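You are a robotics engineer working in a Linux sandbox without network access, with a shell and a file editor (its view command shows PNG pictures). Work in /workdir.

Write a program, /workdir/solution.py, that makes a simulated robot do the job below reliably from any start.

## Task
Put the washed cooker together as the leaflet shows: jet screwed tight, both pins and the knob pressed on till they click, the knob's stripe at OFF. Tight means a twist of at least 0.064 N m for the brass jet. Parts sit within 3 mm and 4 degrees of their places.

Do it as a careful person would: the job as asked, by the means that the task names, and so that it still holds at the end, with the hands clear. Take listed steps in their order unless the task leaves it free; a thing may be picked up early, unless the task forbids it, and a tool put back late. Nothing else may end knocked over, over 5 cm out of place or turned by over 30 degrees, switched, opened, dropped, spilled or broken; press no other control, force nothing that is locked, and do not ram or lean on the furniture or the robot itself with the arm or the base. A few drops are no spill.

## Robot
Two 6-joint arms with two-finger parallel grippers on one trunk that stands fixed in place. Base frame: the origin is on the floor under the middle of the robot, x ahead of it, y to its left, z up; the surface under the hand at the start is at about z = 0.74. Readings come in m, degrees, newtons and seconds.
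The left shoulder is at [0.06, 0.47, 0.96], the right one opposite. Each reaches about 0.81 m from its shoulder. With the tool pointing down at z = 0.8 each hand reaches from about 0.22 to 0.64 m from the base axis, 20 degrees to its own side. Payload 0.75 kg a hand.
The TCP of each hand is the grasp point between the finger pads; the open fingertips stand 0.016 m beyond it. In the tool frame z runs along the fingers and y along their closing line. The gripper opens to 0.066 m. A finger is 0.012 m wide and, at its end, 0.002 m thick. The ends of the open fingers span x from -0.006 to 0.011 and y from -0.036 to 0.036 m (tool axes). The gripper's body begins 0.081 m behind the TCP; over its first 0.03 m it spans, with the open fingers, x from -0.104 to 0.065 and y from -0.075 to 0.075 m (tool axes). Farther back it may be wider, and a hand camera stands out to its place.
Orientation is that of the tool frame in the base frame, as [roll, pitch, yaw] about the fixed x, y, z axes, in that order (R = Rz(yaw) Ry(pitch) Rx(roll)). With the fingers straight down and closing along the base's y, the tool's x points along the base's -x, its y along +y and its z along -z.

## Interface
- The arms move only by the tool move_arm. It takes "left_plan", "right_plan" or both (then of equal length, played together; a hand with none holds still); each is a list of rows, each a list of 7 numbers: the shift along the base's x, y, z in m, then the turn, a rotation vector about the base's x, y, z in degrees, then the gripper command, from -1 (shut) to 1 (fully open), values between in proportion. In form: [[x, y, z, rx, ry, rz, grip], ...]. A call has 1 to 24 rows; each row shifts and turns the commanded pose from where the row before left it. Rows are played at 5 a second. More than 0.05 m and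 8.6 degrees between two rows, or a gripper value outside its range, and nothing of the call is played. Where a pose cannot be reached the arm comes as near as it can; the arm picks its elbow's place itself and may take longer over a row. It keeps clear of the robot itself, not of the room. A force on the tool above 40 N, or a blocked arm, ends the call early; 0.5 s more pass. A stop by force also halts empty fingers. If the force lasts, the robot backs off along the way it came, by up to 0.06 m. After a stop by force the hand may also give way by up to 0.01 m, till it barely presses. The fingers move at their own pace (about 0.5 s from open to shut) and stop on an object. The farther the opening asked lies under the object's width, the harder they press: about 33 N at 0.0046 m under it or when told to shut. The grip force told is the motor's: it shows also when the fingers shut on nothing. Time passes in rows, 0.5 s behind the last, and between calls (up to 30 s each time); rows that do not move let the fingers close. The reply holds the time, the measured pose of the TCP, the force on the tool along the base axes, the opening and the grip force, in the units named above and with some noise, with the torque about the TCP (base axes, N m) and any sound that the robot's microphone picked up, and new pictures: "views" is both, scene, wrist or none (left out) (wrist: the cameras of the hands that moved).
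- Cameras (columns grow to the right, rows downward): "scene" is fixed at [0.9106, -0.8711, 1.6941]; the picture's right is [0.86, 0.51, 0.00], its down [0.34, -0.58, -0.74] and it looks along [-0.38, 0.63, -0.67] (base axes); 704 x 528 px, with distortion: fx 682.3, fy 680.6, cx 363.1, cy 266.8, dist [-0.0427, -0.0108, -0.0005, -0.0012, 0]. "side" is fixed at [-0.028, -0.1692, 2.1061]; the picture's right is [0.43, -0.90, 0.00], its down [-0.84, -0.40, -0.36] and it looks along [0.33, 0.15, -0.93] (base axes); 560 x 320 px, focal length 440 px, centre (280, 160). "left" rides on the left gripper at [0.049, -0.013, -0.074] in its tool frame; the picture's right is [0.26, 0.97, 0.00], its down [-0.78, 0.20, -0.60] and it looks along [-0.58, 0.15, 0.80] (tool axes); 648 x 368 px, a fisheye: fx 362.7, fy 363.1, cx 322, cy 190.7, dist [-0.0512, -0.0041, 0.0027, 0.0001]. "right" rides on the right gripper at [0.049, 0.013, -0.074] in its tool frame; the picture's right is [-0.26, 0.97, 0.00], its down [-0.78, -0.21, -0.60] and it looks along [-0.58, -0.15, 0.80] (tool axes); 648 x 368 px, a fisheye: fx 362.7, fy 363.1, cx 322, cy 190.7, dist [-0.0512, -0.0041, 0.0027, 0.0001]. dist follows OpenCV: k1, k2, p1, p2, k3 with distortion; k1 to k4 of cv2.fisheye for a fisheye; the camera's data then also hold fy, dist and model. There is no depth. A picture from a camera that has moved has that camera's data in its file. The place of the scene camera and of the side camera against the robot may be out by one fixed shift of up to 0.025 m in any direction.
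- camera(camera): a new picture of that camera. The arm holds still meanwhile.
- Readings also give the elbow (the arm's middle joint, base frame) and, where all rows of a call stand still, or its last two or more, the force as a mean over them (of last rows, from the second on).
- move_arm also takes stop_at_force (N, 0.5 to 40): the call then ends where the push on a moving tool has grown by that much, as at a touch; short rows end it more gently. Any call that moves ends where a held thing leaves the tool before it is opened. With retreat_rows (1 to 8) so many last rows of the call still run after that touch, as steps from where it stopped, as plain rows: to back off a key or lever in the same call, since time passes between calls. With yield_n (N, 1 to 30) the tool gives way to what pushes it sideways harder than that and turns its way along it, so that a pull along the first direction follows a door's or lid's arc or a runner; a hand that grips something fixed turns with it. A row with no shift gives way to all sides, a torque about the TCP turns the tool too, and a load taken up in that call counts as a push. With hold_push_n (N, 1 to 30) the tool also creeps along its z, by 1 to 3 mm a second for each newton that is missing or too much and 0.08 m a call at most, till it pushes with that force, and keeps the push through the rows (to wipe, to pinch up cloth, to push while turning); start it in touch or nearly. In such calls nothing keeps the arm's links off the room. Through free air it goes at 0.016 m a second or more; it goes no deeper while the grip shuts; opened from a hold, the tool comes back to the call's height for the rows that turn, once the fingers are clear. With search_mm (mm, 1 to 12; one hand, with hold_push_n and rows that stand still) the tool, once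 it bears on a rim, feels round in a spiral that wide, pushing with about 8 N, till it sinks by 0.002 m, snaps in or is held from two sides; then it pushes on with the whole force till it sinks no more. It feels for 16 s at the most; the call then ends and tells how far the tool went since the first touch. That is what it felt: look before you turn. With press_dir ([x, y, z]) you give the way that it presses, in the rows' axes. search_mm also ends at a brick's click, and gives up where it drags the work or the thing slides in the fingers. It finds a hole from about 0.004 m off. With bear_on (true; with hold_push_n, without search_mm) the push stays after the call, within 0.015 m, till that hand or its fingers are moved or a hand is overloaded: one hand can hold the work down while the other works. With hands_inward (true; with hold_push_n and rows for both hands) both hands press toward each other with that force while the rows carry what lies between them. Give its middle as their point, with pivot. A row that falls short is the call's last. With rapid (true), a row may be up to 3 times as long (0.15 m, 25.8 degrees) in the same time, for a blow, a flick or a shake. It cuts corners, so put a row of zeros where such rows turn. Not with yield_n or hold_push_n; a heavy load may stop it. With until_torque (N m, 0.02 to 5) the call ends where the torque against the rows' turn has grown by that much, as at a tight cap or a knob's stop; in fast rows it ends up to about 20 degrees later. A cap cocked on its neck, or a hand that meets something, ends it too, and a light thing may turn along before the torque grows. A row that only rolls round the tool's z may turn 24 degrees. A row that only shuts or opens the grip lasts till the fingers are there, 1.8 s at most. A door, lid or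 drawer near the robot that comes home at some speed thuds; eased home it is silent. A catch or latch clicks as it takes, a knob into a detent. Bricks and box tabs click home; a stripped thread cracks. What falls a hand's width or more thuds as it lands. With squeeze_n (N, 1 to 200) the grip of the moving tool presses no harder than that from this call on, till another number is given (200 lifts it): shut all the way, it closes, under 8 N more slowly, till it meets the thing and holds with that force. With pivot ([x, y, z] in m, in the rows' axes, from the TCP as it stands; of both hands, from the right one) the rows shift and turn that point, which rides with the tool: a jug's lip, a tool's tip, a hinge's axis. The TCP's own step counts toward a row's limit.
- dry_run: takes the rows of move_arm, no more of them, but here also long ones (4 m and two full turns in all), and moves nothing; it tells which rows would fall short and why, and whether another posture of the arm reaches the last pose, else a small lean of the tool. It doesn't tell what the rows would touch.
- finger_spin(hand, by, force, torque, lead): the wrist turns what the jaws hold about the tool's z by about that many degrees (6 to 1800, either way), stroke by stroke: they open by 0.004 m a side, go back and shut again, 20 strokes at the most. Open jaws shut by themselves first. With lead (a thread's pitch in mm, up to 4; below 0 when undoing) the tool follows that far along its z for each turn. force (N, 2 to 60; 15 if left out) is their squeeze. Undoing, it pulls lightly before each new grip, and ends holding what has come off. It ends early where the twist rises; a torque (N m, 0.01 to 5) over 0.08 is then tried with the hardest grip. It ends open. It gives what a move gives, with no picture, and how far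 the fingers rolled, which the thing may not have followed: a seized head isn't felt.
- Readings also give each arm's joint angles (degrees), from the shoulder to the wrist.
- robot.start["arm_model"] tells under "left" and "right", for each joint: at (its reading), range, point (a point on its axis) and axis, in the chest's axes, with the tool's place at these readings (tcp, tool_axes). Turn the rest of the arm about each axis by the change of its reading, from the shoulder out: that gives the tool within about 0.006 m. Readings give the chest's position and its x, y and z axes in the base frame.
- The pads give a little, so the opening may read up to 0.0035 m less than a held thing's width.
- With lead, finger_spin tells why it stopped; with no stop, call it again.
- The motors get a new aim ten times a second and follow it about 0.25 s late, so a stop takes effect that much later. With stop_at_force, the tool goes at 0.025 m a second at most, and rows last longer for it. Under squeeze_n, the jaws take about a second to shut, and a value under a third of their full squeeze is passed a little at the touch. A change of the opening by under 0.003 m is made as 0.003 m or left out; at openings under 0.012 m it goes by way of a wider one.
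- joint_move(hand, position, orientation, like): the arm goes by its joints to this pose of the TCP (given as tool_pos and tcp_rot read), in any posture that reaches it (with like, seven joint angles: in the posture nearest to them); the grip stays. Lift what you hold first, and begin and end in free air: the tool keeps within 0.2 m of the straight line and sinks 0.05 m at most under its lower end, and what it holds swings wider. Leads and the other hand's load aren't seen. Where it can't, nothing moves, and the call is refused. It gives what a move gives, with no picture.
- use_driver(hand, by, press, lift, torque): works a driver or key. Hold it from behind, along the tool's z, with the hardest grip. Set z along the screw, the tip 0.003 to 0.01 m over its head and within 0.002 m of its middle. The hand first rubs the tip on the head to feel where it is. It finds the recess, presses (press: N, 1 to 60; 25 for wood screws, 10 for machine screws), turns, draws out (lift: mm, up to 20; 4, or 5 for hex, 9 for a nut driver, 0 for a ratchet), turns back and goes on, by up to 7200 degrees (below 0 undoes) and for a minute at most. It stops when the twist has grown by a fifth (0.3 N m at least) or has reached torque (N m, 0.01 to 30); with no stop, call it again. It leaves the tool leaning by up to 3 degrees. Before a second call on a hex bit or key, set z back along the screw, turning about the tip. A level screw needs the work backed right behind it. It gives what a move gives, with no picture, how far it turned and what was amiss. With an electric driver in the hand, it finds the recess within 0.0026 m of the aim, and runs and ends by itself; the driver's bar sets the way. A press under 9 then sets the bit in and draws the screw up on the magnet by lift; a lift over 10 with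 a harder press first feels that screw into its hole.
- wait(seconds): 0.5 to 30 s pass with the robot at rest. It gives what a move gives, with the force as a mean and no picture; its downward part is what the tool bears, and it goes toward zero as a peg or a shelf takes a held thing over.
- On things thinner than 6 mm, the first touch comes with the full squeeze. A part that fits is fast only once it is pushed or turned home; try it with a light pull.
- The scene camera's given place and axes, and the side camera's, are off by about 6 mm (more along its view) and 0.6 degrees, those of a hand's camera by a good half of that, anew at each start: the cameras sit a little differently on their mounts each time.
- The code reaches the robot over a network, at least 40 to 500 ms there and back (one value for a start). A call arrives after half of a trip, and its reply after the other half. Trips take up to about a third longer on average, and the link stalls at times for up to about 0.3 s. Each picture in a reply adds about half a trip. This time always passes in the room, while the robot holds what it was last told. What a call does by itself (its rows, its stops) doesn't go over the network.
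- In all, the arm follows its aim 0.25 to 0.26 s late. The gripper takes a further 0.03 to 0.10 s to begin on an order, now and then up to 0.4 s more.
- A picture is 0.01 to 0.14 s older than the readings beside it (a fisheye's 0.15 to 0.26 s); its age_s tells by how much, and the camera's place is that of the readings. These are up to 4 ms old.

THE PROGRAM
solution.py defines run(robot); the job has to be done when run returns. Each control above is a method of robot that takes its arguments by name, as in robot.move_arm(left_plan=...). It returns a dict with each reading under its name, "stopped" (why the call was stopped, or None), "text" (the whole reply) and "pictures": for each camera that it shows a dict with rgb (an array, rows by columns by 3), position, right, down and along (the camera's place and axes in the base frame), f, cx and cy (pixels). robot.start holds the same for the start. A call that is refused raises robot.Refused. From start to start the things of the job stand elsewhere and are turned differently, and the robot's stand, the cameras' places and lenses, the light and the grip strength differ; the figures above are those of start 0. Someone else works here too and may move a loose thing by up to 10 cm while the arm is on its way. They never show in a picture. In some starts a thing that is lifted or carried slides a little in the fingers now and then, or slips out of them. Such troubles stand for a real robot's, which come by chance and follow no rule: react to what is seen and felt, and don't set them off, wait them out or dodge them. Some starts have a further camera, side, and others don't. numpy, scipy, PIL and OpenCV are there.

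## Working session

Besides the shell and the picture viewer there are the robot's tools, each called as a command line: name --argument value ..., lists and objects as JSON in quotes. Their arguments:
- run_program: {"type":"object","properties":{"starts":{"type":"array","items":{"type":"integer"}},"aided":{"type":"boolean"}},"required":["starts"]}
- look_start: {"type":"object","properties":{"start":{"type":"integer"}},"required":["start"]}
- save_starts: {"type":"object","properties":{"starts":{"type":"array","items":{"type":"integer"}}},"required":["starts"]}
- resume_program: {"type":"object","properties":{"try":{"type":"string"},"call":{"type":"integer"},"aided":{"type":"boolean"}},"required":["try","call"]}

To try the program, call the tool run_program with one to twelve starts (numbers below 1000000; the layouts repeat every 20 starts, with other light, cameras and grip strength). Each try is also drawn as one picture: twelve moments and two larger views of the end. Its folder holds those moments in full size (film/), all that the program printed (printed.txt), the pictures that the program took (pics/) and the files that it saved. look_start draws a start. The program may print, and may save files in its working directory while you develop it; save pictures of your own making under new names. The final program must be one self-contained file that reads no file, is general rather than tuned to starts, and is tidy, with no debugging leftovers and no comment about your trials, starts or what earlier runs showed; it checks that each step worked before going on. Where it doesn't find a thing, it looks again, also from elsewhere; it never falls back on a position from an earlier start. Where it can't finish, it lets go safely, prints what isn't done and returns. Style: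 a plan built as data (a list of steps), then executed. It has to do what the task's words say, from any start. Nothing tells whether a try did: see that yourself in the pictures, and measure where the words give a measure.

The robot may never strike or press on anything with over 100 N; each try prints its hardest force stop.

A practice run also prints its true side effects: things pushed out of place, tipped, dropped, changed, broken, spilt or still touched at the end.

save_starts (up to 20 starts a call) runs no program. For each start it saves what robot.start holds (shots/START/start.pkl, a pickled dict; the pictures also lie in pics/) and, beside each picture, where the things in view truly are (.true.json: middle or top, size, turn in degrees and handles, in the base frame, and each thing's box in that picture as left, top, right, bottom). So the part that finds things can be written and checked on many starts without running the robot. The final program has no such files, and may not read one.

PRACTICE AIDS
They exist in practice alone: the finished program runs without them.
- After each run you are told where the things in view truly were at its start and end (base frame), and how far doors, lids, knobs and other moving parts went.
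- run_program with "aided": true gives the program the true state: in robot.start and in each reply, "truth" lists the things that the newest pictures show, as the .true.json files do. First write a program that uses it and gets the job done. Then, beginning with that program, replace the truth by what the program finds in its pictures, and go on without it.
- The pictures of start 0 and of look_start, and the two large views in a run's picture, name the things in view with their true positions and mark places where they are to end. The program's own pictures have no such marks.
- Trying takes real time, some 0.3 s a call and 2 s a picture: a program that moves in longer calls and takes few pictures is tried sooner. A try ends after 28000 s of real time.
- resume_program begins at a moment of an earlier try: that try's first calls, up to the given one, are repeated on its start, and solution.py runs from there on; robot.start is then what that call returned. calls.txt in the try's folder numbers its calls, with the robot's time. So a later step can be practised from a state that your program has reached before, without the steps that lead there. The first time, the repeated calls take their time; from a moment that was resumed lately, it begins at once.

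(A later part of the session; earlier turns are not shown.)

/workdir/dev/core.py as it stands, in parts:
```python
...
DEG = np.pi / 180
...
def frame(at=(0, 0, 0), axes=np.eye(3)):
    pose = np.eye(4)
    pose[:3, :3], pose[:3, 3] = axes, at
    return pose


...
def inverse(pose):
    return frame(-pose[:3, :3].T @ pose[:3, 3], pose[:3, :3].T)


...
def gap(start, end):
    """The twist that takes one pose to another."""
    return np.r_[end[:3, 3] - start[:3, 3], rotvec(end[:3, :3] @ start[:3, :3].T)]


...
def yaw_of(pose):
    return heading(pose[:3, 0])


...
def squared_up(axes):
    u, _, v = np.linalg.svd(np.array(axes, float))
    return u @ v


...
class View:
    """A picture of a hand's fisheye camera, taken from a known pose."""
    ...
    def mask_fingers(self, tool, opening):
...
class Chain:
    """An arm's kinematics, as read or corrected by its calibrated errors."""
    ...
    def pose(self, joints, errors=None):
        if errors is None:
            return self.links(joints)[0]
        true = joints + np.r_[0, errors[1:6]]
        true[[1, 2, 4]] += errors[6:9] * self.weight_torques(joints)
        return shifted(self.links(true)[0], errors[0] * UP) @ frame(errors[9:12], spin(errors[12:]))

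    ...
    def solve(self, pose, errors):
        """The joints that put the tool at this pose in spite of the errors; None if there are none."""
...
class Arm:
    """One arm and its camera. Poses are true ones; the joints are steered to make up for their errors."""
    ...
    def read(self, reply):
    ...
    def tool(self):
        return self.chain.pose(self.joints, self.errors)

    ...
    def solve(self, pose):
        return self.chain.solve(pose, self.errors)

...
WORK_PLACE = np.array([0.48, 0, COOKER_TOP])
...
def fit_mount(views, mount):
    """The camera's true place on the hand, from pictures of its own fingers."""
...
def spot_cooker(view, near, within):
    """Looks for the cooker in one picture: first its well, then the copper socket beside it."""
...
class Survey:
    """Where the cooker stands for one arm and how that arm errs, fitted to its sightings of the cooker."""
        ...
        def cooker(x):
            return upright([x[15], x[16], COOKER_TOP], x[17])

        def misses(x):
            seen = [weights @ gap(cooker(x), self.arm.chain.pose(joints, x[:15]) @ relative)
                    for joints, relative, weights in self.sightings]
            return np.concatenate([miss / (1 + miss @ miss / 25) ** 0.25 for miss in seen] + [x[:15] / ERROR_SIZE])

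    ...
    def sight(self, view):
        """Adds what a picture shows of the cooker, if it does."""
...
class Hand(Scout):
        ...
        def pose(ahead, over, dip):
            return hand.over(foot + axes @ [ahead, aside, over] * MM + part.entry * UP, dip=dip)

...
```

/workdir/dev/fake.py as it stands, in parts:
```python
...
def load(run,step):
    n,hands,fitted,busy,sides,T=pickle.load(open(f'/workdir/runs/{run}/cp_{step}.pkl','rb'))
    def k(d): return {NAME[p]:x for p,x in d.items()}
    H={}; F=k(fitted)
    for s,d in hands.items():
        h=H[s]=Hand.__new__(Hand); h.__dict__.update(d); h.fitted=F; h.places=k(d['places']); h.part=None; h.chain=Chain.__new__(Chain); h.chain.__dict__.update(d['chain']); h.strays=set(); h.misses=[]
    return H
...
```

```bash
cd /workdir; cat src/d_arm.py src/e_parts.py
```

```text
# ---------------------------------------------------------------- the arms

JOINTS = [0, 1, 3, 4, 5, 6]
STIFFNESS = np.array([43, 290, 240, 10.4, 40, 10.4])        # N m / rad
FRICTION = np.array([0.3, 0.6, 0.28, 0.2, 0.2, 0.4]) * DEG  # how far a moving joint trails its command
FADE = np.array([0.5, 1, 1, 1, 1, 1])                       # the soft waist loses that lead when it stops
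FULL_OPENING = 66 * MM
REACH = 0.588                                               # shoulder to wrist, the elbow still bent
PLATFORM = 0.245                                            # at table height the robot's own body ends here
HAND = 0.2                                                  # wrist to TCP
SIGHT = np.array([14, 0, 15]) * MM                          # tool frame: a point amid the camera's free view
# How far the arm may differ from its readings: its height, joint zeros, joint sag per N m, the tool's seat.
ERROR_SIZE = np.r_[4 * MM, np.array([1, 1, 3, 3, 3, 0.08, 0.15, 0.5]) * DEG, spread(1.5, 1.5, 1.5, 0.3, 0.3, 0.3)]


def hand_axes(azimuth, lean=0.0):
    """Fingers down, leaning toward the azimuth; they close across it, level."""
    return about("z", azimuth) @ about("y", 180 - lean)


class Chain:
    """An arm's kinematics, as read or corrected by its calibrated errors."""

    def __init__(self, model, chest):
        self.zero = np.array(model["at"])[JOINTS] * DEG
        self.limits = np.array(model["range"])[JOINTS] * DEG
        self.axes = unit(np.array(model["axis"])[JOINTS])
        self.points = np.array(model["point"])[JOINTS] + chest
        self.tool = frame(np.array(model["tcp"]) + chest, squared_up(model["tool_axes"]).T)
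        self.shoulder = self.points[1]

    def links(self, joints):
        pose, axes, points = np.eye(4), [], []
        for axis, point, angle in zip(self.axes, self.points, joints - self.zero):
            axes.append(pose[:3, :3] @ axis)
            points.append(carry(pose, point))
            turn = spin(axis * angle)
            pose = pose @ frame(point - turn @ point, turn)
        pose, axes, points = pose @ self.tool, np.array(axes), np.array(points)
        return pose, np.c_[np.cross(axes, pose[:3, 3] - points), axes].T, points

    def weight_torques(self, joints):
        """Roughly what the arm's weight puts on the shoulder, the elbow and the wrist."""
        pose, jacobian, points = self.links(joints)
        masses = [(points[1] + points[2]) / 2, points[3], (points[4] + pose[:3, 3]) / 2]
        return np.array([sum(np.cross(mass - points[joint], -8.5 * UP) @ jacobian[3:, joint] for mass in masses[k:])
                         for k, joint in enumerate((1, 2, 4))])

    def pose(self, joints, errors=None):
        if errors is None:
            return self.links(joints)[0]
        true = joints + np.r_[0, errors[1:6]]
        true[[1, 2, 4]] += errors[6:9] * self.weight_torques(joints)
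        return shifted(self.links(true)[0], errors[0] * UP) @ frame(errors[9:12], spin(errors[12:]))

    def triangle(self, wrist):
        """The arm's bearing, the upper arm's rise and the elbow's angle that put the wrist at this point."""
        upper, fore = np.linalg.norm(np.diff(self.points[[1, 2, 4]], axis=0), axis=1)
        way = wrist - self.shoulder
        span = np.clip(np.linalg.norm(way), 0.05, 0.99 * (upper + fore))
        rise = np.arctan2(way[2], flat(way)) + np.arccos((upper ** 2 + span ** 2 - fore ** 2) / (2 * upper * span))
        return np.array([heading(way) * DEG * self.axes[0, 2], -rise,
                         -np.arccos((upper ** 2 + fore ** 2 - span ** 2) / (2 * upper * fore))])

    def within_limits(self, joints, margin):
        return np.all((joints > self.limits[:, 0] + margin) & (joints < self.limits[:, 1] - margin))

    def estimate(self, pose):
        """The joints of a faultless arm for this pose of the tool, elbow up and wrist bent down."""
        joints = np.zeros(6)
        joints[:3] = self.zero[:3] + self.triangle(pose[:3, 3] - HAND * pose[:3, 2]) - self.triangle(self.points[4])
        straight, jacobian, _ = self.links(joints)
        basis = np.c_[jacobian[3:, 3], jacobian[3:, 4], np.cross(jacobian[3:, 3], jacobian[3:, 4])]
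        joints[3:] = Rotation.from_matrix(basis.T @ pose[:3, :3] @ straight[:3, :3].T @ basis).as_euler("XYX")
        return joints

    def solve(self, pose, errors):
        """The joints that put the tool at this pose in spite of the errors; None if there are none."""
        joints = self.estimate(pose)
        for _ in range(15):
            miss = gap(self.pose(joints, errors), pose)
            if np.linalg.norm(miss) < 2e-5:
                bent = joints[2] > 20 * DEG and joints[4] > 8 * DEG
                return joints if bent and self.within_limits(joints, 3 * DEG) else None
            jacobian = self.links(joints)[1]
            step = np.linalg.solve(jacobian.T @ jacobian + 1e-6 * np.eye(6), jacobian.T @ miss)
            joints = joints + step * min(1, 0.3 / abs(step).max())
            joints[2] = max(joints[2], 15 * DEG)
        return None


class Arm:
    """One arm and its camera. Poses are true ones; the joints are steered to make up for their errors."""

    def __init__(self, robot, side):
        self.robot, self.side = robot, side
        self.chain = Chain(robot.start["arm_model"][side], np.array(robot.start["chest position"]))
        self.errors, self.sounds = np.zeros(15), []
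        self.read(robot.start)
        picture = robot.start["pictures"][side]
        camera = frame(picture["position"], squared_up([picture[k] for k in ("right", "down", "along")]).T)
        self.mount = inverse(self.chain.pose(self.joints)) @ camera
        self.grip = FULL_OPENING
        self.bias = np.array([0, -0.3, -0.2, 0, 0, 0]) * DEG     # what the command needs beyond friction and push
        self.drag, self.push = np.zeros(6), np.zeros(6)
        self.take_command()

    def read(self, reply):
        self.reply = reply
        coarse = np.array(reply[self.side + "_joint angles"])[JOINTS] * DEG
        told = frame(reply[self.side + "_tool_pos"],
                     Rotation.from_euler("xyz", reply[self.side + "_tcp_rot"], degrees=True).as_matrix())
        pose, jacobian, _ = self.chain.links(coarse)
        trust = 1 / spread(0.06, 0.06, 0.06, 0.04, 0.04, 0.04)
        self.joints = coarse + np.linalg.lstsq(np.r_[jacobian * trust[:, None], np.eye(6) / (0.04 * DEG)],
                                               np.r_[gap(pose, told) * trust, np.zeros(6)], rcond=None)[0]
        self.opening = reply[self.side + "_opening"]
        self.sounds += [sound for sound in ("snap", "click", "pop") if sound in str(reply.get("heard"))]

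    def call(self, control, **arguments):
        try:
            return getattr(self.robot, control)(**arguments)
        except self.robot.Refused as refusal:
            raise Setback(f"the robot refused: {refusal}") from None

    @property
    def tool(self):
        return self.chain.pose(self.joints, self.errors)

    @property
    def aim(self):
        return self.chain.pose(self.goal, self.errors)

    def take_command(self):
        """Sets the robot's commanded pose to a known one, where the hand is now (in free air)."""
        joints, pose = self.joints, self.chain.pose(self.joints + self.bias)
        position = np.round(pose[:3, 3], 4)
        angles = np.round(Rotation.from_matrix(pose[:3, :3]).as_euler("xyz", degrees=True), 1)
        self.read(self.call("joint_move", hand=self.side, position=position.tolist(), orientation=angles.tolist(),
                            like=np.insert(joints / DEG, 2, 0).tolist()))
        self.command = frame(position, Rotation.from_euler("xyz", angles, degrees=True).as_matrix())
        self.goal, self.adrift = joints, False

    def play(self, route, push=None, **options):
        """Takes the joints along a route, a row a point, while the hand's push grows to the given wrench."""
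        grip = float(np.clip(2 * self.grip / FULL_OPENING - 1, -1, 1))
        pushes = np.linspace(self.push, np.zeros(6) if push is None else push, len(route) + 1)[1:]
        rows, poses = [], [self.command]
        for joints, self.push in zip(route, pushes):
            self.drag = np.clip(FADE * self.drag + (joints - self.goal) / (0.1 * DEG), -1, 1)
            self.goal = joints
            bend = self.chain.links(joints)[1].T @ self.push / STIFFNESS
            pose = self.chain.pose(joints + self.bias + FRICTION * self.drag + bend)
            size = gap(poses[-1], pose)
            pieces = int(max(np.linalg.norm(size[:3]) / 0.045, np.linalg.norm(size[3:]) / (8 * DEG))) + 1
            for left in range(pieces, 0, -1):
                twist = gap(poses[-1], pose) / left
                row = np.r_[np.round(twist[:3], 4), np.round(twist[3:] / DEG, 1)]
                poses.append(nudged(poses[-1], row * ([1] * 3 + [DEG] * 3)))
                rows.append(row.tolist() + [grip])
        for first in range(0, len(rows), 24):
            self.read(self.call("move_arm", **{self.side + "_plan": rows[first:first + 24]}, **options))
            self.command = poses[min(first + 24, len(rows))]
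            if self.reply["stopped"] or "out of reach" in self.reply["text"]:
                self.goal, self.command = self.joints, self.chain.pose(self.joints + self.bias)
                self.drag, self.push, self.adrift = np.zeros(6), np.zeros(6), True
                raise Setback(self.reply["stopped"] or f"the {self.side} arm fell short")

    def solve(self, pose):
        return self.chain.solve(pose, self.errors)

    def route(self, poses, step, start=None):
        """Joints that take the TCP along straight lines through these poses, step apart."""
        route = [self.goal if start is None else start]
        for pose in poses:
            first, last = route[-1], self.solve(pose)
            if last is None:
                raise Setback(f"the {self.side} arm cannot reach {np.round(pose[:3, 3], 3)}")
            here = self.chain.pose(first, self.errors)
            twist = gap(here, pose)
            count = 1 + int(max(np.linalg.norm(twist[:3]) / step, np.linalg.norm(twist[3:]) / min(8 * step, 7 * DEG),
                                abs(last - first).max() / (9 * DEG)))
            for share in np.arange(1, count) / count:
                blend = first + share * (last - first)
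                axes = self.chain.pose(blend, self.errors)[:3, :3]
                straight = self.solve(frame(here[:3, 3] + share * twist[:3], axes))
                route.append(blend if straight is None else straight)
            route.append(last)
        return route[1:]

    def move(self, *poses, step=25 * MM, linger=0):
        route = self.route(poses, step)
        self.play(route + route[-1:] * linger)

    def rest(self, rows=1, **options):
        self.play([self.goal] * rows, **{"push": self.push, **options})

    def set_grip(self, opening, **options):
        self.grip = opening
        self.rest(3, **options)

    def swoop(self, pose, *onward):
        """Comes down onto a pose at a slant, always the same way so that friction repeats, and goes on."""
        aside = about("z", self.azimuth(pose[:3, 3])) @ [-7 * MM, 8 * MM, 15 * MM]
        route = self.route([shifted(pose, aside)], 12 * MM)
        route += self.route([pose], 2.5 * MM, route[-1])
        self.play(route + (self.route(onward, 1.2 * MM, route[-1]) or route[-1:] * 2))

    def settle(self, pose, within=1.5 * MM, least=1):
        """Swoops onto a pose in free air and trims the commands, till the pose is met."""
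        weights, bias = np.array([1, 1, 1, HAND, HAND, HAND]), self.bias
        for attempt in range(1, 8):
            self.swoop(pose)
            miss = gap(self.tool, pose) * weights
            good = flat(miss) < within and abs(miss[2]) < 1.5 * within and flat(miss[3:]) < DEG * HAND
            if good and least == 1:
                return
            if attempt > 2 and np.linalg.norm(miss[:3]) > 5 * MM:
                self.bias = bias
                raise Setback(f"something is in the way of the {self.side} hand")
            jacobian = self.chain.links(self.joints)[1] * weights[:, None]
            step = np.linalg.solve(jacobian.T @ jacobian + 0.02 ** 2 * np.eye(6), jacobian.T @ miss)
            gain = np.clip(np.linalg.norm(miss[:3]) / (3 * MM), 0.9 / attempt, 0.9)
            self.bias = np.clip(self.bias + gain * step, -3 * DEG, 3 * DEG)
            if good and attempt >= least:
                return

    def sink(self, pose, beyond=0.0):
        """Comes straight down onto a pose, or beyond it, trimming the drift. Tells how high over it the hand stops."""
        trim, height = np.zeros(3), self.tool[2, 3] - pose[2, 3]
        for level in np.linspace(height, -beyond, 2 + int(abs(height + beyond) / (4 * MM)))[1:]:
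            self.move(shifted(pose, level * UP + trim), step=1.5 * MM)
            miss = pose[:3, 3] + level * UP - self.tool[:3, 3]
            if miss[2] < -5 * MM:
                break
            trim = np.clip(trim + 0.7 * miss * (abs(miss) > 0.6 * MM), -3 * MM, 3 * MM)
        return self.tool[2, 3] - pose[2, 3]

    def rise(self, height):
        self.move(shifted(self.aim, height * UP), step=6 * MM)

    def relax(self):
        """Stops pressing on what the hand touches."""
        self.goal, self.drag = self.joints, np.zeros(6)
        self.rest(2, push=None)

    def azimuth(self, point):
        return heading(point - self.chain.shoulder)

    def stretch(self, pose):
        return np.linalg.norm(pose[:3, 3] - HAND * pose[:3, 2] - self.chain.shoulder)

    def reaches(self, pose, margin=0.0):
        """Whether the arm takes this pose with its elbow and its wrist still well bent."""
        over = pose[2, 3] - 0.76
        if self.stretch(pose) > REACH - margin or over < 0.14 and pose[0, 3] < PLATFORM - over / 3:
            return False
        joints = self.chain.estimate(pose)
        return (joints[4] > 22 * DEG and abs(joints[[3, 5]]).max() < 150 * DEG
                and self.chain.within_limits(joints, 8 * DEG))

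    def viewpoint(self, point, distance, lean=0, aside=0, roll=0):
        """A pose from which the camera sees the point just clear of the fingertips, leaning more if it must."""
        eye = self.mount[:3, 3]
        for more in range(lean, 56, 3):
            axes = about("z", self.azimuth(point) + aside) @ about("x", roll) @ hand_axes(0, more)
            pose = frame(point - axes @ (eye + unit(SIGHT - eye) * distance), axes)
            if self.reaches(pose, 8 * MM):
                return pose
        return None

    def look(self):
        view = View(self.call("camera", camera=self.side)["pictures"][self.side], self.tool @ self.mount)
        view.tool, view.joints, view.opening = self.tool, self.joints, self.opening
        view.mask_fingers(view.tool, view.opening)
        return view


# ---------------------------------------------------------------- the cooker and its parts (mm)

TABLE = 0.74
TRAY, BLOCK = TABLE + 4 * MM, TABLE + 9 * MM    # where the feet of the parts and of the pins stand
COOKER_TOP = TABLE + 69.5 * MM
WELL = COOKER_TOP - 17 * MM                     # the floor of the burner's well
WHITE_SOCKET, COPPER_SOCKET, SPINDLE = (-37, 37), (-37, -37), (-130, -88.3)
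# The cooker's frame lies on its top, in the middle of the burner; x points to the back and to OFF.
BURNER = [Round(0, 3.6, 62.1, bore=37, rims="TB"), Round(0, 2.8, 62, bore=36, rims="t"),
          Round(-17.3, 0, 62, bore=35.15, rims="b"), Round(-17.1, -11.4, 9, rims="TBS")]
TOP = Prism(0, 0, box(-171.7, 104.3, -138, 138), rims="T")
COOKER = BURNER + [
    TOP, Round(-11.4, -3.6, 2.5, rims="S"),
    Round(0.4, 4.3, 8.15, at=SPINDLE, rims="TB"), Round(4.3, 18.5, 3, at=SPINDLE, rims="S"),
    Round(18.5, 19.7, 3, top=1.9, at=SPINDLE, rims="T")] + [
    solid for at in (WHITE_SOCKET, COPPER_SOCKET) for solid in (Round(4.6, 11.45, 6.65, bore=2.7, at=at, rims="BtS"),
                                                                Round(11.45, 12, 6.9, bore=3.8, at=at, rims="T"))]
BODY = [Prism(-68, -18, box(-168, 101, -134, 134)), Round(-18, -2, 60, bore=36)] + [
    Prism(-18, -2, box(*strip)) for strip in ((-172, -40, -138, 138), (40, 105, -138, 138),
                                              (-45, 45, -138, -40), (-45, 45, 40, 138))]
WORK_PLACE = np.array([0.48, 0, COOKER_TOP])
# Distance (mm), lean, azimuth and roll (degrees) of the hand for the pictures that calibrate an arm.
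CALIBRATION_VIEWS = [(300, 0, 0, 0), (330, 24, 0, 0), (240, 0, -30, 10), (220, 36, -28, 0), (190, 0, 0, -12),
                     (230, 0, 30, 0), (220, 36, 28, 0), (180, 39, 0, 0), (165, 0, 0, 8)]


class Part:
    """A loose part. Its frame lies under its middle; seat is that point on the finished cooker.

    entry is its height over the seat where it can first meet the cooker, width its size between the fingers, and
    period the turn after which it looks the same (0 if it is round). The fingertips go tip over its foot, aside and
    ahead of its axis, at one of its turns. swing and dip are the hand's moves at the seat; play is the seat's.
    """

    def __init__(self, name, side, solids, seat, entry, width, tip, period=0, turns=range(0, 360, 12), aside=0, ahead=0,
                 stands=TRAY, swing=0, dip=0, play=3):
        self.name, self.side, self.solids, self.period, self.stands = name, side, solids, period, stands
        self.seat, self.entry, self.width, self.tip = np.array(seat) * MM, entry * MM, width * MM, tip * MM
        self.turns, self.aside, self.ahead = turns, aside * MM, ahead * MM
        self.swing, self.dip, self.play = swing, dip, play
        self.opening = min(self.width + 16 * MM, FULL_OPENING)
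        self.height = max(solid.high for solid in solids)
        self.radius = max(solid.radius for solid in solids)
        self.slender = self.height > 2 * self.radius

    def middle(self, pose):
        return carry(pose, self.height / 2 * UP)

    def bottom(self, pose):
        """The height of its lowest point."""
        return pose[2, 3] + min(0, self.height * pose[2, 2]) - self.radius * np.sin(tilt_of(pose) * DEG)

    def fills(self, opening):
        """Whether shut fingers with this opening may be holding it."""
        return max(self.width - 5 * MM, 0.3 * MM) < opening < self.width + 2.5 * MM


JET = Part("brass jet", "right", [
    Prism(0, 16.7, polygon(7.5, 6), "brass"), Round(16.7, 20, 6.5, top=3.8, colour="brass", rims="T")],
    seat=(0, 0, -9.5), entry=6.6, width=13, tip=4, period=60, turns=range(0, 360, 60), swing=36)
TUBE = Part("mixing tube", "right", [
    Round(0, 1.7, 12.5, bore=11.2, colour=None, rims="Bb"), Round(1.7, 33.4, 12.5, bore=9.5, colour=None, rims="TtbS"),
    Round(16, 17.4, 12.5, bore=12.4, colour="dotted", rims=""), Round(33.4, 33.4, 7, colour="shade", rims="")],
    seat=(0, 0, -17.4), entry=27, width=25, tip=19)
SENSOR = Part("flame sensor", "left", [
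    Round(0, 7.2, 2.5, colour=None, rims="BS"), Round(7.2, 22.7, 4.3, colour="copper"),
    Round(22.7, 32, 2.1, top=1.1, colour="copper", rims="S")],
    seat=(*COPPER_SOCKET, 5), entry=7, width=8.6, tip=11, stands=BLOCK, play=0.3)
SPARK = Part("spark pin", "left", [
    Round(0, 7.9, 2.5, colour=None, rims="BS"), Round(7.9, 23.3, 5.25, colour="ceramic"),
    Round(23.3, 32, 0.7, colour=None, rims="S")],
    seat=(*WHITE_SOCKET, 5), entry=7, width=10, tip=11, stands=BLOCK, play=0.3)
HEAD = Part("burner head", "right", [
    Round(0, 7, 33, bore=13, colour=None, rims=""), Round(7, 10.8, 41.7, bore=12.8, rims="Tt"),
    Round(10.8, 21, 23.7, bore=12.8, rims="TB"), Round(21, 23.2, 23.7, top=22.5, bore=13, rims="Tt")],
    seat=(0, 0, -2.6), entry=34, width=47, tip=13)
CROWN = Part("burner crown", "right", [
    Round(0.5, 2.95, 37.2, bore=25, colour=None, rims="TBb"),
    Round(2.95, 8.3, 37.2, bore=25, top=28.9, colour="brass", rims="T"),
    Round(8.3, 20.6, 29.05, bore=24.9, colour=None, rims="TS"),
    Round(20.6, 21.1, 29.05, bore=24.9, top=28.5, colour="brass", rims="t")],
    seat=(0, 0, 8.3), entry=22, width=58, tip=9)
CAP = Part("burner cap", "right", [
    Round(0, 6.2, 21, colour=None, rims=""), Round(6.2, 12.4, 29.5, colour=None, rims="TB"),
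    Round(12.4, 15.4, 29.5, top=27.4, colour="enamel", rims="T")],
    seat=(0, 0, 23), entry=6, width=59, tip=5)
RING = Part("drip ring", "right", [
    Round(0, 17, 87.2, bore=84.7, rims="TBtS"), Round(0, 1.4, 85, bore=63.2, rims="Tt")],
    seat=(0, 0, 0), entry=39, width=2, tip=4.5, aside=86)
COLLAR = Part("knob collar", "left", [
    Round(0, 2, 24.7, bore=11, colour=None, rims="B"), Round(2, 6.7, 25, bore=9, colour="red", rims="Tb"),
    Round(6.7, 9.2, 25, top=23.3, bore=8.85, colour="red", rims="Tt")],
    seat=(*SPINDLE, 0), entry=21, width=50, tip=2)
KNOB = Part("knob", "left", [
    Round(0, 9.8, 18.8, colour="black"), Prism(9.8, 24.5, box(-18.3, 18.3, -5.2, 5.2), "black"),
    Prism(24.5, 24.5, box(4.3, 16.8, -1.9, 1.9), "white", rims="T")],
    seat=(*SPINDLE, 9.2), entry=11, width=10.4, tip=13, period=360, turns=(0, 180))
SUPPORT = Part("pan support", "left", [Round(0.5, 10.9, 93.9, bore=88.6, colour="black", rims="TBtb")] + [
    solid for yaw in range(0, 360, 90) for solid in (Prism(48, 59.5, box(40, 98.5, -2.7, 2.7, yaw), "black"),
                                                     Prism(3, 48, box(90.5, 98.5, -2.7, 2.7, yaw), None, rims="S"))],
    seat=(0, 0, 0), entry=19, width=5.4, tip=44, period=90, turns=(0, 90, 180, 270), ahead=-48, dip=6)
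PARTS = [RING, SUPPORT, HEAD, CROWN, CAP, COLLAR, KNOB, TUBE, JET, SENSOR, SPARK]
```

```bash
cd /workdir; cat dev/fake.py; cat dev/dev.sh dev/build.sh; cat dev/spy.py; ls runs/050_start228/pics | sed -n 1,12p; cat runs/050_start228/pics/088_right.json
```

```text
import pickle,numpy as np,time
from core import *
NAME={'jet':JET,'tube':TUBE,'sensor':SENSOR,'spark':SPARK,'head':HEAD,'crown':CROWN,'cap':CAP,'ring':RING,'collar':COLLAR,'knob':KNOB,'supp':SUPPORT}
KEY={p:n for n,p in NAME.items()}
def load(run,step):
    n,hands,fitted,busy,sides,T=pickle.load(open(f'/workdir/runs/{run}/cp_{step}.pkl','rb'))
    def k(d): return {NAME[p]:x for p,x in d.items()}
    H={}; F=k(fitted)
    for s,d in hands.items():
        h=H[s]=Hand.__new__(Hand); h.__dict__.update(d); h.fitted=F; h.places=k(d['places']); h.part=None; h.chain=Chain.__new__(Chain); h.chain.__dict__.update(d['chain']); h.strays=set(); h.misses=[]
    return H
def view_of(e):
    v=View(e['pic'],e['pose']); v.tool,v.joints,v.opening=e['tool'],e['joints'],e['open']; v.mask_fingers(v.tool,v.opening); return v
#!/bin/bash
# dev.sh [until] [run step]: builds solution.py with logging
cd /workdir; cp dev/spy.py /tmp/x.py; [ -n "$EXTRA" ] && cat $EXTRA >> /tmp/x.py
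echo "UNTIL='$1'" >> /tmp/x.py
if [ -n "$2" ]; then echo "RESUME=('$2','$3')" >> /tmp/x.py; grep "STEP $3" runs/$2/log.txt; else echo "RESUME=None" >> /tmp/x.py; fi
dev/build.sh /tmp/x.py
#!/bin/bash
# build.sh [experiment file]: concatenates src/*.py (and the experiment, whose run() wins) into solution.py
cd /workdir; cat src/*.py $1 > solution.py; python3 -m py_compile solution.py && wc -l solution.py


# ================= development logging (never part of the final file)
import pickle, time, traceback, glob as _glob, os as _os
np.set_printoptions(suppress=True, linewidth=220, precision=1)
SHORT={'spare cooker body':'body','mixing tube':'tube','burner head':'head','brass burner crown':'crown','burner cap':'cap','drip ring':'ring','spare pan support':'supp','knob collar':'collar','brass jet':'jet','spare cooker knob':'knob','spark pin':'spark','flame sensor':'sensor','pin block':'block','pan support tray':'trayL','burner tray':'trayR','cooker leaflet':'leaf'}
NAME={'jet':JET,'tube':TUBE,'sensor':SENSOR,'spark':SPARK,'head':HEAD,'crown':CROWN,'cap':CAP,'ring':RING,'collar':COLLAR,'knob':KNOB,'supp':SUPPORT}
KEY={p:n for n,p in NAME.items()}
TRUTH={}; LOG=[]; _f=open('log.txt','w'); _t0=time.time(); _R=[None]; _TAG=['']
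def log(*a): print(f'[{_R[0].n}]',*a,file=_f,flush=True)
def note(reply):
    for t in reply.get('truth',[]) or []: TRUTH[SHORT.get(t['name'],t['name'])]=t
class Spy:
    def __init__(s,r): s.r=r; s.start=r.start; s.Refused=r.Refused; s.n=0; note(r.start); _R[0]=s
    def __getattr__(s,k):
        def f(**kw):
            out=getattr(s.r,k)(**kw); s.n+=1; note(out); s.last=out
            if out.get('stopped'): log('   STOP',out['stopped'][:80])
            if out.get('heard'): log('   HEARD',out['heard'])
            if 'out of reach' in out['text']: log('   SHORT',[l for l in out['text'].split('\n') if 'out of reach' in l])
            return out
        return f
def mm(g): return np.r_[g[:3]*1e3,g[3:]/DEG]
def tcooker():
    t=TRUTH['body']; return upright([*t['centre'][:2],COOKER_TOP],t['yaw']+90)@frame([24.7*MM,0,0])
def own(arm,part):
    t=TRUTH[KEY[part]]; return arm.cooker@inverse(tcooker())@upright([*t['centre'][:2],t['foot_top_z'][0]],t['yaw']+90)
def terr(arm,part,pose):
    if KEY[part] not in TRUTH or 'body' not in TRUTH: return ''
    o=own(arm,part); return f"T-err {(pose[:3,3]-o[:3,3])*1e3}"+(f" yaw {wrap(yaw_of(pose)-yaw_of(o),part.period):.0f}" if part.period else '')+f" Ttilt {TRUTH[KEY[part]]['tilt']}"
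def rel(part):
    if KEY[part] not in TRUTH or 'body' not in TRUTH: return ''
    t=TRUTH[KEY[part]]; p=carry(inverse(tcooker()),[*t['centre'][:2],t['foot_top_z'][0]])
    return f"T-seat {(p-part.seat)*1e3} yaw {wrap(t['yaw']-TRUTH['body']['yaw']):.0f} Ttilt {t['tilt']}"
def hook(owner,name,after=None,before=None):
    old=getattr(owner,name) if owner else globals()[name]
    def new(*a,**k):
        tag=_TAG[0]; _TAG[0]=name if name not in('look','look_at','settle','sink','dab','read','rest') else tag
        try:
            b=before(*a,**k) if before else None
            r=old(*a,**k)
        finally: _TAG[0]=tag
        if after: after(r,b,*a,**k)
        return r
    if owner: setattr(owner,name,new)
    else: globals()[name]=new
def _look(v,b,h):
    LOG.append(dict(n=_R[0].n,tag=_TAG[0],side=h.side,pic={k:x for k,x in v.picture.items() if k!='truth'},joints=v.joints,tool=v.tool,pose=v.pose,open=v.opening,truth=dict(TRUTH),cooker=h.cooker,part=KEY.get(h.part),held=h.held,step=_STEP[0],
        places={KEY[p]:x for p,x in h.places.items()},fitted=[KEY[p] for p in h.fitted]))
_STEP=['']
hook(Arm,'look',_look)
hook(Scout,'calibrate',lambda r,b,h: log(h.side,'calibrated',h.errors[:9]/DEG,h.errors[9:12]*1e3,h.errors[12:]/DEG,'cooker',h.cooker[:2,3]*1e3,round(yaw_of(h.cooker),1)))
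hook(Scout,'survey',lambda r,b,h,parts,*a: [log('  survey',KEY[p],(h.places[p][:3,3]*1e3,terr(h,p,h.places[p])) if p in h.places else 'NONE') for p in parts])
hook(Scout,'find',lambda r,b,h,p: log('  found',h.side,h.places[p][:3,3]*1e3,terr(h,p,h.places[p]),'looks',len(LOG)-b),lambda h,p:len(LOG))
hook(Scout,'find_cooker',lambda r,b,h: log('  find_cooker',h.side,mm(gap(b,h.cooker))),lambda h:h.cooker)
_FIT=[None]
def _lastfit(r,b,*a,**k): _FIT[0]=r; _FITS.append(r)
_FITS=[]
hook(None,'fit_shape',_lastfit)
def shares(b): return ' '.join(f'{f.matched:.0f}/{f.share:.2f}' for f in _FITS[b:][:3])
def nf(*a,**k): del _FITS[:]; return 0
hook(Scout,'see_cooker',lambda r,b,h,*a: log('  see_cooker',r,mm(gap(b,h.cooker)),shares(0)),lambda h,*a:(nf(),h.cooker)[1])
hook(Hand,'pick',None,lambda h,v,p,lean,turn,skew: log('  pick lean',lean,'skew',skew,'azimuth',round(wrap(facing(grasp_pose(p,h.places[p],turn,lean)))),'radial',round(h.azimuth(h.places[p][:3,3])),'facing',round(heading((h.cooker[:3,:3]@h.bearing)[:,1])-90),'radial',round(h.azimuth(h.seat(p)[:3,3]))) or nf())
_SP=[]
hook(Scout,'examine',lambda r,b,h,p,g: log('    examine',len(r[0]),f'{r[1].merit:.2f} {r[1].share:.2f} at',p.middle(r[1].pose)*1e3,'tilt',round(tilt_of(r[1].pose)),round(heading(r[1].pose[:3,2]))))
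hook(Scout,'guesses',lambda r,b,h,views,p,near,within,*a: _STEP[0] and log('    guesses',len(a),within,[(np.round(p.middle(x)*1e3).astype(int).tolist(),round(tilt_of(x))) for x in r],f'{time.time()-b:.0f}s'),lambda *a:time.time())
def _held0(h,v):
    s=shares(0) if _TAG[0]=='x' else ''; nf(); return h.held
hook(Hand,'see_held',lambda r,b,h,v: log('  held',mm(gap(b,h.held)),shares(0),len(_FITS),'open',round(h.opening*1e3,1),terr(h,h.part,v.tool@h.held)),_held0)
hook(Arm,'sink',lambda r,b,h,pose,*a,**k: log('  sink',mm(gap(pose,h.tool)),'F',h.reply[h.side+'_contact_force'],shares(0) if not h.part else rel(h.part)))
hook(Arm,'settle',lambda r,b,h,pose,*a,**k: log('  settle',_R[0].n-b,mm(gap(pose,h.tool))),lambda *a,**k:_R[0].n)
hook(None,'dab',lambda r,b,h,point: log('  dab at',about('z',h.azimuth(point)).T@(point-h.seat(h.part)[:3,3])*1e3,'->',r*1e3,rel(h.part)))
hook(Hand,'let_go',None,lambda h:log('  before let go',about('z',h.azimuth(h.foot)).T@(h.foot-h.seat(h.part)[:3,3])*1e3,'push',h.push[2]))
hook(Hand,'leave',lambda r,b,h,p: log('  left',b,'->',rel(p)),lambda h,p:rel(p))
def _rest(r,b,h,*a,**k):
    if k.get('push') is not None and h.part: log('    push',h.push[2],about('z',h.azimuth(h.foot)).T@(h.foot-h.seat(h.part)[:3,3])*1e3,'rot',about('z',h.azimuth(h.foot)).T@gap(h.aim,h.tool)[3:]/DEG,'F',h.reply[h.side+'_contact_force'],rel(h.part))
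hook(Arm,'rest',_rest)
_OP=[]
hook(Arm,'read',lambda r,b,h,reply:_OP.append((h.opening*1e3,reply[h.side+'_torque'][2])))
def _tw0(*a): del _OP[:]; return TRUTH.get('jet',{}).get('yaw',0)
hook(None,'stroke',lambda r,b,h,grasp,first: log('  stroke',first,r,np.array(_OP)[1:,0],'T',np.round(np.array(_OP)[1:,1]*100).astype(int),'turned',wrap(TRUTH.get('jet',{}).get('yaw',0)-b),rel(JET)),_tw0)
def _insp(r,b,h,p,asides):
    g=gap(h.seat(p),r.pose); log('  inspect',h.cooker[:3,:3].T@g[:3]*1e3,h.cooker[:3,:3].T@g[3:]/DEG,f'{r.matched:.0f}/{r.share:.2f}','cooker',shares(0)[:15],'|',rel(p))
hook(Hand,'inspect',_insp,nf)
hook(None,'best_grip',lambda r,b,h,p,toward=None: log('  grip',h.side,r[0],'azimuth',round(wrap(r[1]+yaw_of(h.seat(p)))),'radial',round(h.azimuth(h.seat(p)[:3,3])),'toward',toward and round(toward)))
hook(Hand,'recover',None,lambda h,keep: log('  RECOVER',traceback.format_exc().strip().split('\n')[-1][19:110],TRUTH.get(KEY.get(h.part)) if 'left the tool' in h.reply['text'] else ''))
hook(None,'next_leg',lambda r,b,*a: log('  leg',round(r.cost),r.hand.side,'seat' if r.goal.pose is None else (r.goal.pose[:3,3]*1e3,round(tilt_of(r.goal.pose)),r.goal.taker.side),r[3:4],f'{time.time()-b:.0f}s'),lambda *a:time.time())
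def _pack(job):
    def k(d): return {KEY[p]:x for p,x in d.items()}
    hands={s:{**{a:b for a,b in h.__dict__.items() if a not in('robot','fitted','tilts','places','part','chain','strays','misses')},'chain':h.chain.__dict__,'places':k(h.places),'part':KEY.get(h.part)} for s,h in job.hands.items()}
    return _R[0].n,hands,k(job.fitted),job.busy.side,{KEY[p]:h.side for p,h in job.keepers.items()},dict(TRUTH)
def key(step): return KEY[step[1]]+('R' if step.if_needed else {'tighten':'T','straighten':'S'}.get(step[0].__name__,''))
def _step0(job,step,count):
    if count or _STEP[0]==key(step): return log('  again',key(step),count)
    _STEP[0]=key(step); log('STEP',_STEP[0],f'{time.time()-_t0:.0f}s'); _os.path.exists(f'cp_{_STEP[0]}.pkl') or pickle.dump(_pack(job),open(f'cp_{_STEP[0]}.pkl','wb')); pickle.dump(LOG,open('log.pkl','wb'))
hook(Job,'attempt',None,_step0)
_run=run
def run(robot):
    robot=Spy(robot)
    try:
        keys=[key(s) for s in PLAN]
        if UNTIL: del PLAN[keys.index(UNTIL)+1:]
        if RESUME:
            n,hands,fitted,busy,sides,T=pickle.load(open(f'/workdir/runs/{RESUME[0]}/cp_{RESUME[1]}.pkl','rb')); robot.n=n; TRUTH.update(T)
            def k(d): return {NAME[p]:x for p,x in d.items()}
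            job=Job.__new__(Job); job.fitted=k(fitted); job.tilts={}; job.hands={}; job.pending=PLAN[keys.index(RESUME[1]):]
            for s,d in hands.items():
                h=job.hands[s]=Hand.__new__(Hand); h.sounds=[]; h.adrift=False; h.__dict__.update(d); h.robot=robot; h.fitted=job.fitted; h.tilts=job.tilts; h.places=k(d['places']); h.part=NAME.get(d['part']); h.chain=Chain.__new__(Chain); h.chain.__dict__.update(d['chain']); h.strays=set(); h.misses=[]
            job.busy=job.hands[busy]; job.keepers={NAME[p]:job.hands[s] for p,s in sides.items()}
            job.work(); job.finish(); log('PENDING',[key(s) for s in job.pending])
        else: _run(robot)
    except Exception:
        log('CRASH',traceback.format_exc()); print(traceback.format_exc()[-120:])
    finally:
        log('END',f'{time.time()-_t0:.0f}s'); pickle.dump(LOG,open('log.pkl','wb'))
000_left.json
000_left.png
000_right.json
000_right.png
000_scene.json
000_scene.png
000_side.json
000_side.png
007_left.json
007_left.png
010_left.json
010_left.png
{"position": [0.3491, -0.0865, 1.0573], "right": [-0.5537, 0.8319, 0.0348], "down": [0.6158, 0.3812, 0.6895], "along": [0.5604, 0.4032, -0.7234], "f": 362.7, "cx": 322.0, "cy": 190.7, "fy": 363.1, "dist": [-0.0512, -0.0041, 0.0027, 0.0001], "model": "fisheye", "age_s": 0.194}
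```

save_starts --starts '[228]'

```text
shots/228: start.pkl, pics/000_scene.true.json, pics/000_right.true.json, pics/000_left.true.json, pics/000_side.true.json
```

```bash
cd /workdir; ls runs/050_start228/pics | grep right.png | tr '\n' ' '; cat src/k_job.py
```

```text
000_right.png 088_right.png 091_right.png 094_right.png 098_right.png 101_right.png 105_right.png 108_right.png 112_right.png 115_right.png 119_right.png 122_right.png 126_right.png 129_right.png 133_right.png 136_right.png 140_right.png 143_right.png 146_right.png 150_right.png 153_right.png 156_right.png 160_right.png 163_right.png 167_right.png 170_right.png 173_right.png 196_right.png 198_right.png 201_right.png 205_right.png 208_right.png 211_right.png 214_right.png 218_right.png 221_right.png 224_right.png 227_right.png 231_right.png 234_right.png 237_right.png 240_right.png 244_right.png 247_right.png 250_right.png 253_right.png 257_right.png 260_right.png 263_right.png 266_right.png 269_right.png 273_right.png 276_right.png 298_right.png 300_right.png 303_right.png 306_right.png 309_right.png 313_right.png 316_right.png 319_right.png 322_right.png 325_right.png 328_right.png 332_right.png 335_right.png 338_right.png 341_right.png 344_right.png 347_right.png 351_right.png 354_right.png 357_right.png 360_right.png 363_right.png 366_right.png 370_right.png 373_right.png 376_right.png 

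# ---------------------------------------------------------------- the job

# tilt and turn (degrees) and high (mm over the seat) are what a step may leave. Unless it is to fetch its part, that is
# on the cooker already; with if_needed a hand first looks whether it is right as it is.
Step = namedtuple("Step", "action part tilt high turn fetch if_needed", defaults=(4, 3, 4, True, False))
PLAN = [
    Step(thread_on, JET, tilt=10, high=7),
    Step(tighten, JET, tilt=6, high=1.7, fetch=False),
    Step(set_down, TUBE),
    Step(press_on, SENSOR, tilt=15),
    Step(press_on, SPARK, tilt=15),
    Step(straighten, SENSOR, fetch=False),
    Step(straighten, SPARK, fetch=False),
    Step(set_down, HEAD),
    Step(set_down, CROWN),
    Step(set_down, CAP, high=2.2),
    Step(set_down, RING),
    Step(straighten, SENSOR, fetch=False, if_needed=True),
    Step(straighten, SPARK, fetch=False, if_needed=True),
    Step(set_down, COLLAR),
    Step(press_on, KNOB, turn=30),
    Step(straighten, KNOB, fetch=False, if_needed=True),
    Step(hinge_on, SUPPORT),
    Step(straighten, SENSOR, fetch=False, if_needed=True),
    Step(straighten, SPARK, fetch=False, if_needed=True)]
ATTEMPTS = 6


class Job:
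    def __init__(self, robot):
        self.fitted, self.tilts, self.pending, self.busy = {}, {}, list(PLAN), None
        self.hands = {side: Hand(robot, side, self.fitted, self.tilts) for side in ("right", "left")}
        self.keepers = {part: self.hands[part.side] for part in PARTS}

    def use(self, hand):
        """Gets a hand ready, with the other out of its way."""
        if hand is not self.busy:
            for other in self.hands.values():
                if other is not hand:
                    other.park()
            self.busy = hand
            if hand.cooker is not None:
                hand.find_cooker()
        if hand.cooker is None:
            hand.calibrate()
        return hand

    def prepare(self):
        for side in ("left", "right"):
            self.use(self.hands[side]).survey([part for part in PARTS if part.side == side])

    def hand_over(self, part, taker):
        """Tells a hand where a part is that it is to take next."""
        giver, self.keepers[part] = self.keepers[part], taker
        pose = inverse(giver.cooker) @ giver.places.pop(part)
        self.use(taker).places[part] = taker.cooker @ pose
        taker.strays.add(part)

    def fetch(self, part):
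        """Gets a part into a hand that can fit it."""
        for _ in range(8):
            hand = self.use(self.keepers[part])
            if hand.part is part:
                return hand
            views = hand.find(part)
            leg = next_leg(self.hands.values(), hand, views[0], part)
            if leg.hand is not hand:
                self.hand_over(part, leg.hand)
                continue
            hand.bearing = hand.cooker[:3, :3].T @ leg.goal.place(hand)[:3, :3] @ about("z", leg.last)
            hand.pick(views, part, leg.lean, leg.first, leg.skew)
            if leg.goal.pose is not None:
                try:
                    lower(hand, leg.goal.pose[:3, 3], 2 * MM)
                except Setback:
                    hand.recover(keep=False)
                    raise
                self.hand_over(part, leg.goal.taker)
        raise Setback(f"the {part.name} does not get to its seat")

    def fault(self, hand, step, strictness):
        """What is wrong with a part on the cooker, if two looks both show something."""
        part = step.part
        for asides in ((-35, 35, 0, -18, 18), (20, -22, 50, -50, 0)):
            seat, fit = hand.seat(part), hand.inspect(part, asides)
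            off = gap(seat, fit.pose)
            self.tilts[part] = heading(fit.pose[:3, 2]) if tilt_of(fit.pose) > 3 else None
            turned = abs(wrap(yaw_of(fit.pose) - yaw_of(seat), part.period)) if part.period and not part.swing else 0
            worst = max(flat(off) / (2.6 * MM), off[2] / (step.high * MM), tilt_of(fit.pose) / step.tilt, turned / step.turn)
            if fit.share > 0.35 and worst < strictness:
                return None
            if fit.share < 0.5:
                hand.find_cooker()
        return "sits askew" if fit.share > 0.35 else "is not to be seen in its seat"

    def attempt(self, step, count):
        """Tries a step after this many failures, and takes it as done if the pictures show it so."""
        part, strictness = step.part, min(0.85 + 0.05 * count, 1)
        able = [hand for hand in self.hands.values() if not step.fetch and hand.grips(part)] or [self.keepers[part]]
        hand = self.use(able[count % len(able)])
        fell_in = part in hand.places and flat(gap(hand.places[part], hand.seat(part))) < 5 * MM
        look_first = step.if_needed and not count or fell_in and step.action is not press_on
        if not look_first or self.fault(hand, step, strictness):
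            hand = self.fetch(part) if step.fetch else hand
            step.action(hand, part)
            fault = self.fault(hand, step, strictness)
            if fault:
                hand.strays.add(part)
                raise Setback(f"the {part.name} {fault}")
        hand.places.pop(part, None)
        self.fitted[part] = part.seat
        self.pending.pop(0)

    def heed_pops(self):
        """After a pop, looks whether a pin has been knocked out, and if so takes its steps as not done."""
        hand = self.busy
        if "pop" in hand.sounds:
            hand.sounds = []
            for pin in self.fitted.keys() & {SENSOR, SPARK}:
                if self.fault(hand, Step(None, pin, tilt=15), 1):
                    del self.fitted[pin]
                    self.pending[:0] = [step for step in PLAN if step.part is pin and not step.if_needed]
                    self.keepers[pin], hand.places[pin] = hand, hand.seat(pin)
                    hand.strays.add(pin)

    def work(self):
        """Goes through the plan till it is done or a step has failed too often."""
        failures = Counter()
        while self.pending and max(failures.values(), default=0) < ATTEMPTS:
            step = self.pending[0]
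            try:
                self.attempt(step, failures[step])
                self.heed_pops()
            except Setback as setback:
                print(f"{step.part.name}: {setback}")
                failures[step] += 1
                persist(self.busy.recover, failures[step] % 2)

    def finish(self):
        """Lets go of anything still held and takes the hands clear."""
        for hand in self.hands.values():
            if hand.part:
                persist(hand.recover, False)
            persist(hand.park)


def persist(act, *arguments):
    """Does something, trying it anew if it meets a setback; tells whether it was done."""
    for _ in range(3):
        try:
            act(*arguments)
            return True
        except Setback as setback:
            print(setback)
    return False


def run(robot):
    job = Job(robot)
    if persist(job.prepare):
        job.work()
    job.finish()
    undone = [f"{step.part.name} ({step.action.__name__.replace('_', ' ')})" for step in job.pending]
    print("Not done: " + ", ".join(undone) + "." if undone else "The cooker is put together.")
```

```bash
cd /workdir/dev; cat ../src/*.py > core.py; cat > cal228.py <<'EOF'
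import pickle,json,glob,numpy as np,cv2
from core import *
np.set_printoptions(suppress=True,linewidth=200,precision=1)
S=pickle.load(open('/workdir/shots/228/start.pkl','rb'))
class R:
    start=S
def mk(side):
    a=Arm.__new__(Arm); a.robot=R; a.side=side
    a.chain=Chain(S['arm_model'][side],np.array(S['chest position'])); a.errors=np.zeros(15); a.sounds=[]; a.read(S)
    p=S['pictures'][side]
    cam=frame(p['position'],squared_up([p[k] for k in('right','down','along')]).T)
    a.mount=inverse(a.chain.pose(a.joints))@cam; a.nominal=a.mount
    return a
def look(a,n,opening=0.066,run='050_start228'):
    p=json.load(open(f'/workdir/runs/{run}/pics/{n:03d}_{a.side}.json')); p['rgb']=cv2.imread(f'/workdir/runs/{run}/pics/{n:03d}_{a.side}.png')[...,::-1].copy()
    cam=frame(p['position'],squared_up([p[k] for k in('right','down','along')]).T)
    a.joints=a.chain.solve(cam@inverse(a.nominal),np.zeros(15))
    v=View(p,a.tool@a.mount); v.tool,v.joints,v.opening=a.tool,a.joints,opening; v.mask_fingers(v.tool,opening); return v
if __name__=='__main__':
    a=mk('right')
    ns=sorted(int(f.split('/')[-1][:3]) for f in glob.glob('/workdir/runs/050_start228/pics/*_right.png'))[1:]
    vs=[look(a,ns[0],0.02),look(a,ns[1])]
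    m=fit_mount(vs,a.mount); g=gap(a.mount,m); print('mount',g[:3]*1e3,g[3:]/DEG); a.mount=m
    s=Survey(a)
    for n in ns[2:12]:
        v=look(a,n); k=len(s.sightings); s.sight(v)
        near=(WORK_PLACE,0.15) if s.cooker is None else (s.cooker[:3,3],0.05)
        f=spot_cooker(v,*near)
        print(n,len(s.sightings)>k,f'{f.matched:.0f} {f.share:.2f}',f.pose[:3,3]*1e3,round(yaw_of(f.pose)),None if s.cooker is None else (s.cooker[:3,3]*1e3,np.sqrt(np.mean(s.misses[:-15]**2))))
EOF
python3 cal228.py
```

```text
mount [-5.7  0.7  5.5] [-0.1  0.   0.2]
94 True 180 0.44 [402.4   1.6 810.4] -93 (array([401.5,  -5. , 809.5]), np.float64(0.015507588126716498))
98 True 309 0.75 [402.2  -7.3 807. ] -3 (array([334.6,  33.1, 809.5]), np.float64(15.316575068866955))
101 True 306 0.73 [347.9  37.9 823.1] 21 (array([403.6,  -4.3, 809.5]), np.float64(12.978314166655815))
105 True 297 0.70 [405.5  -6.  809.4] -3 (array([405.5,  -4.4, 809.5]), np.float64(11.24411782581691))
108 True 319 0.76 [405.   -5.1 809. ] -3 (array([405.7,  -6.7, 809.5]), np.float64(10.068054456850259))
112 True 306 0.71 [405.5  -6.9 809.1] -3 (array([405.5,  -7.2, 809.5]), np.float64(9.197277843767656))
115 True 300 0.69 [405.4  -7.6 810. ] -3 (array([405.3,  -7.7, 809.5]), np.float64(8.522989689588368))
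119 True 273 0.73 [405.7  -7.6 809.8] -3 (array([405.4,  -7.8, 809.5]), np.float64(7.97705700495221))
122 True 182 0.45 [404.7  -7.5 809.4] -93 (array([405.6,  -7.5, 809.5]), np.float64(7.527432504059746))
126 True 311 0.75 [405.8  -7.4 809.6] -3 (array([405.6,  -7.4, 809.5]), np.float64(7.143111695128547))
```

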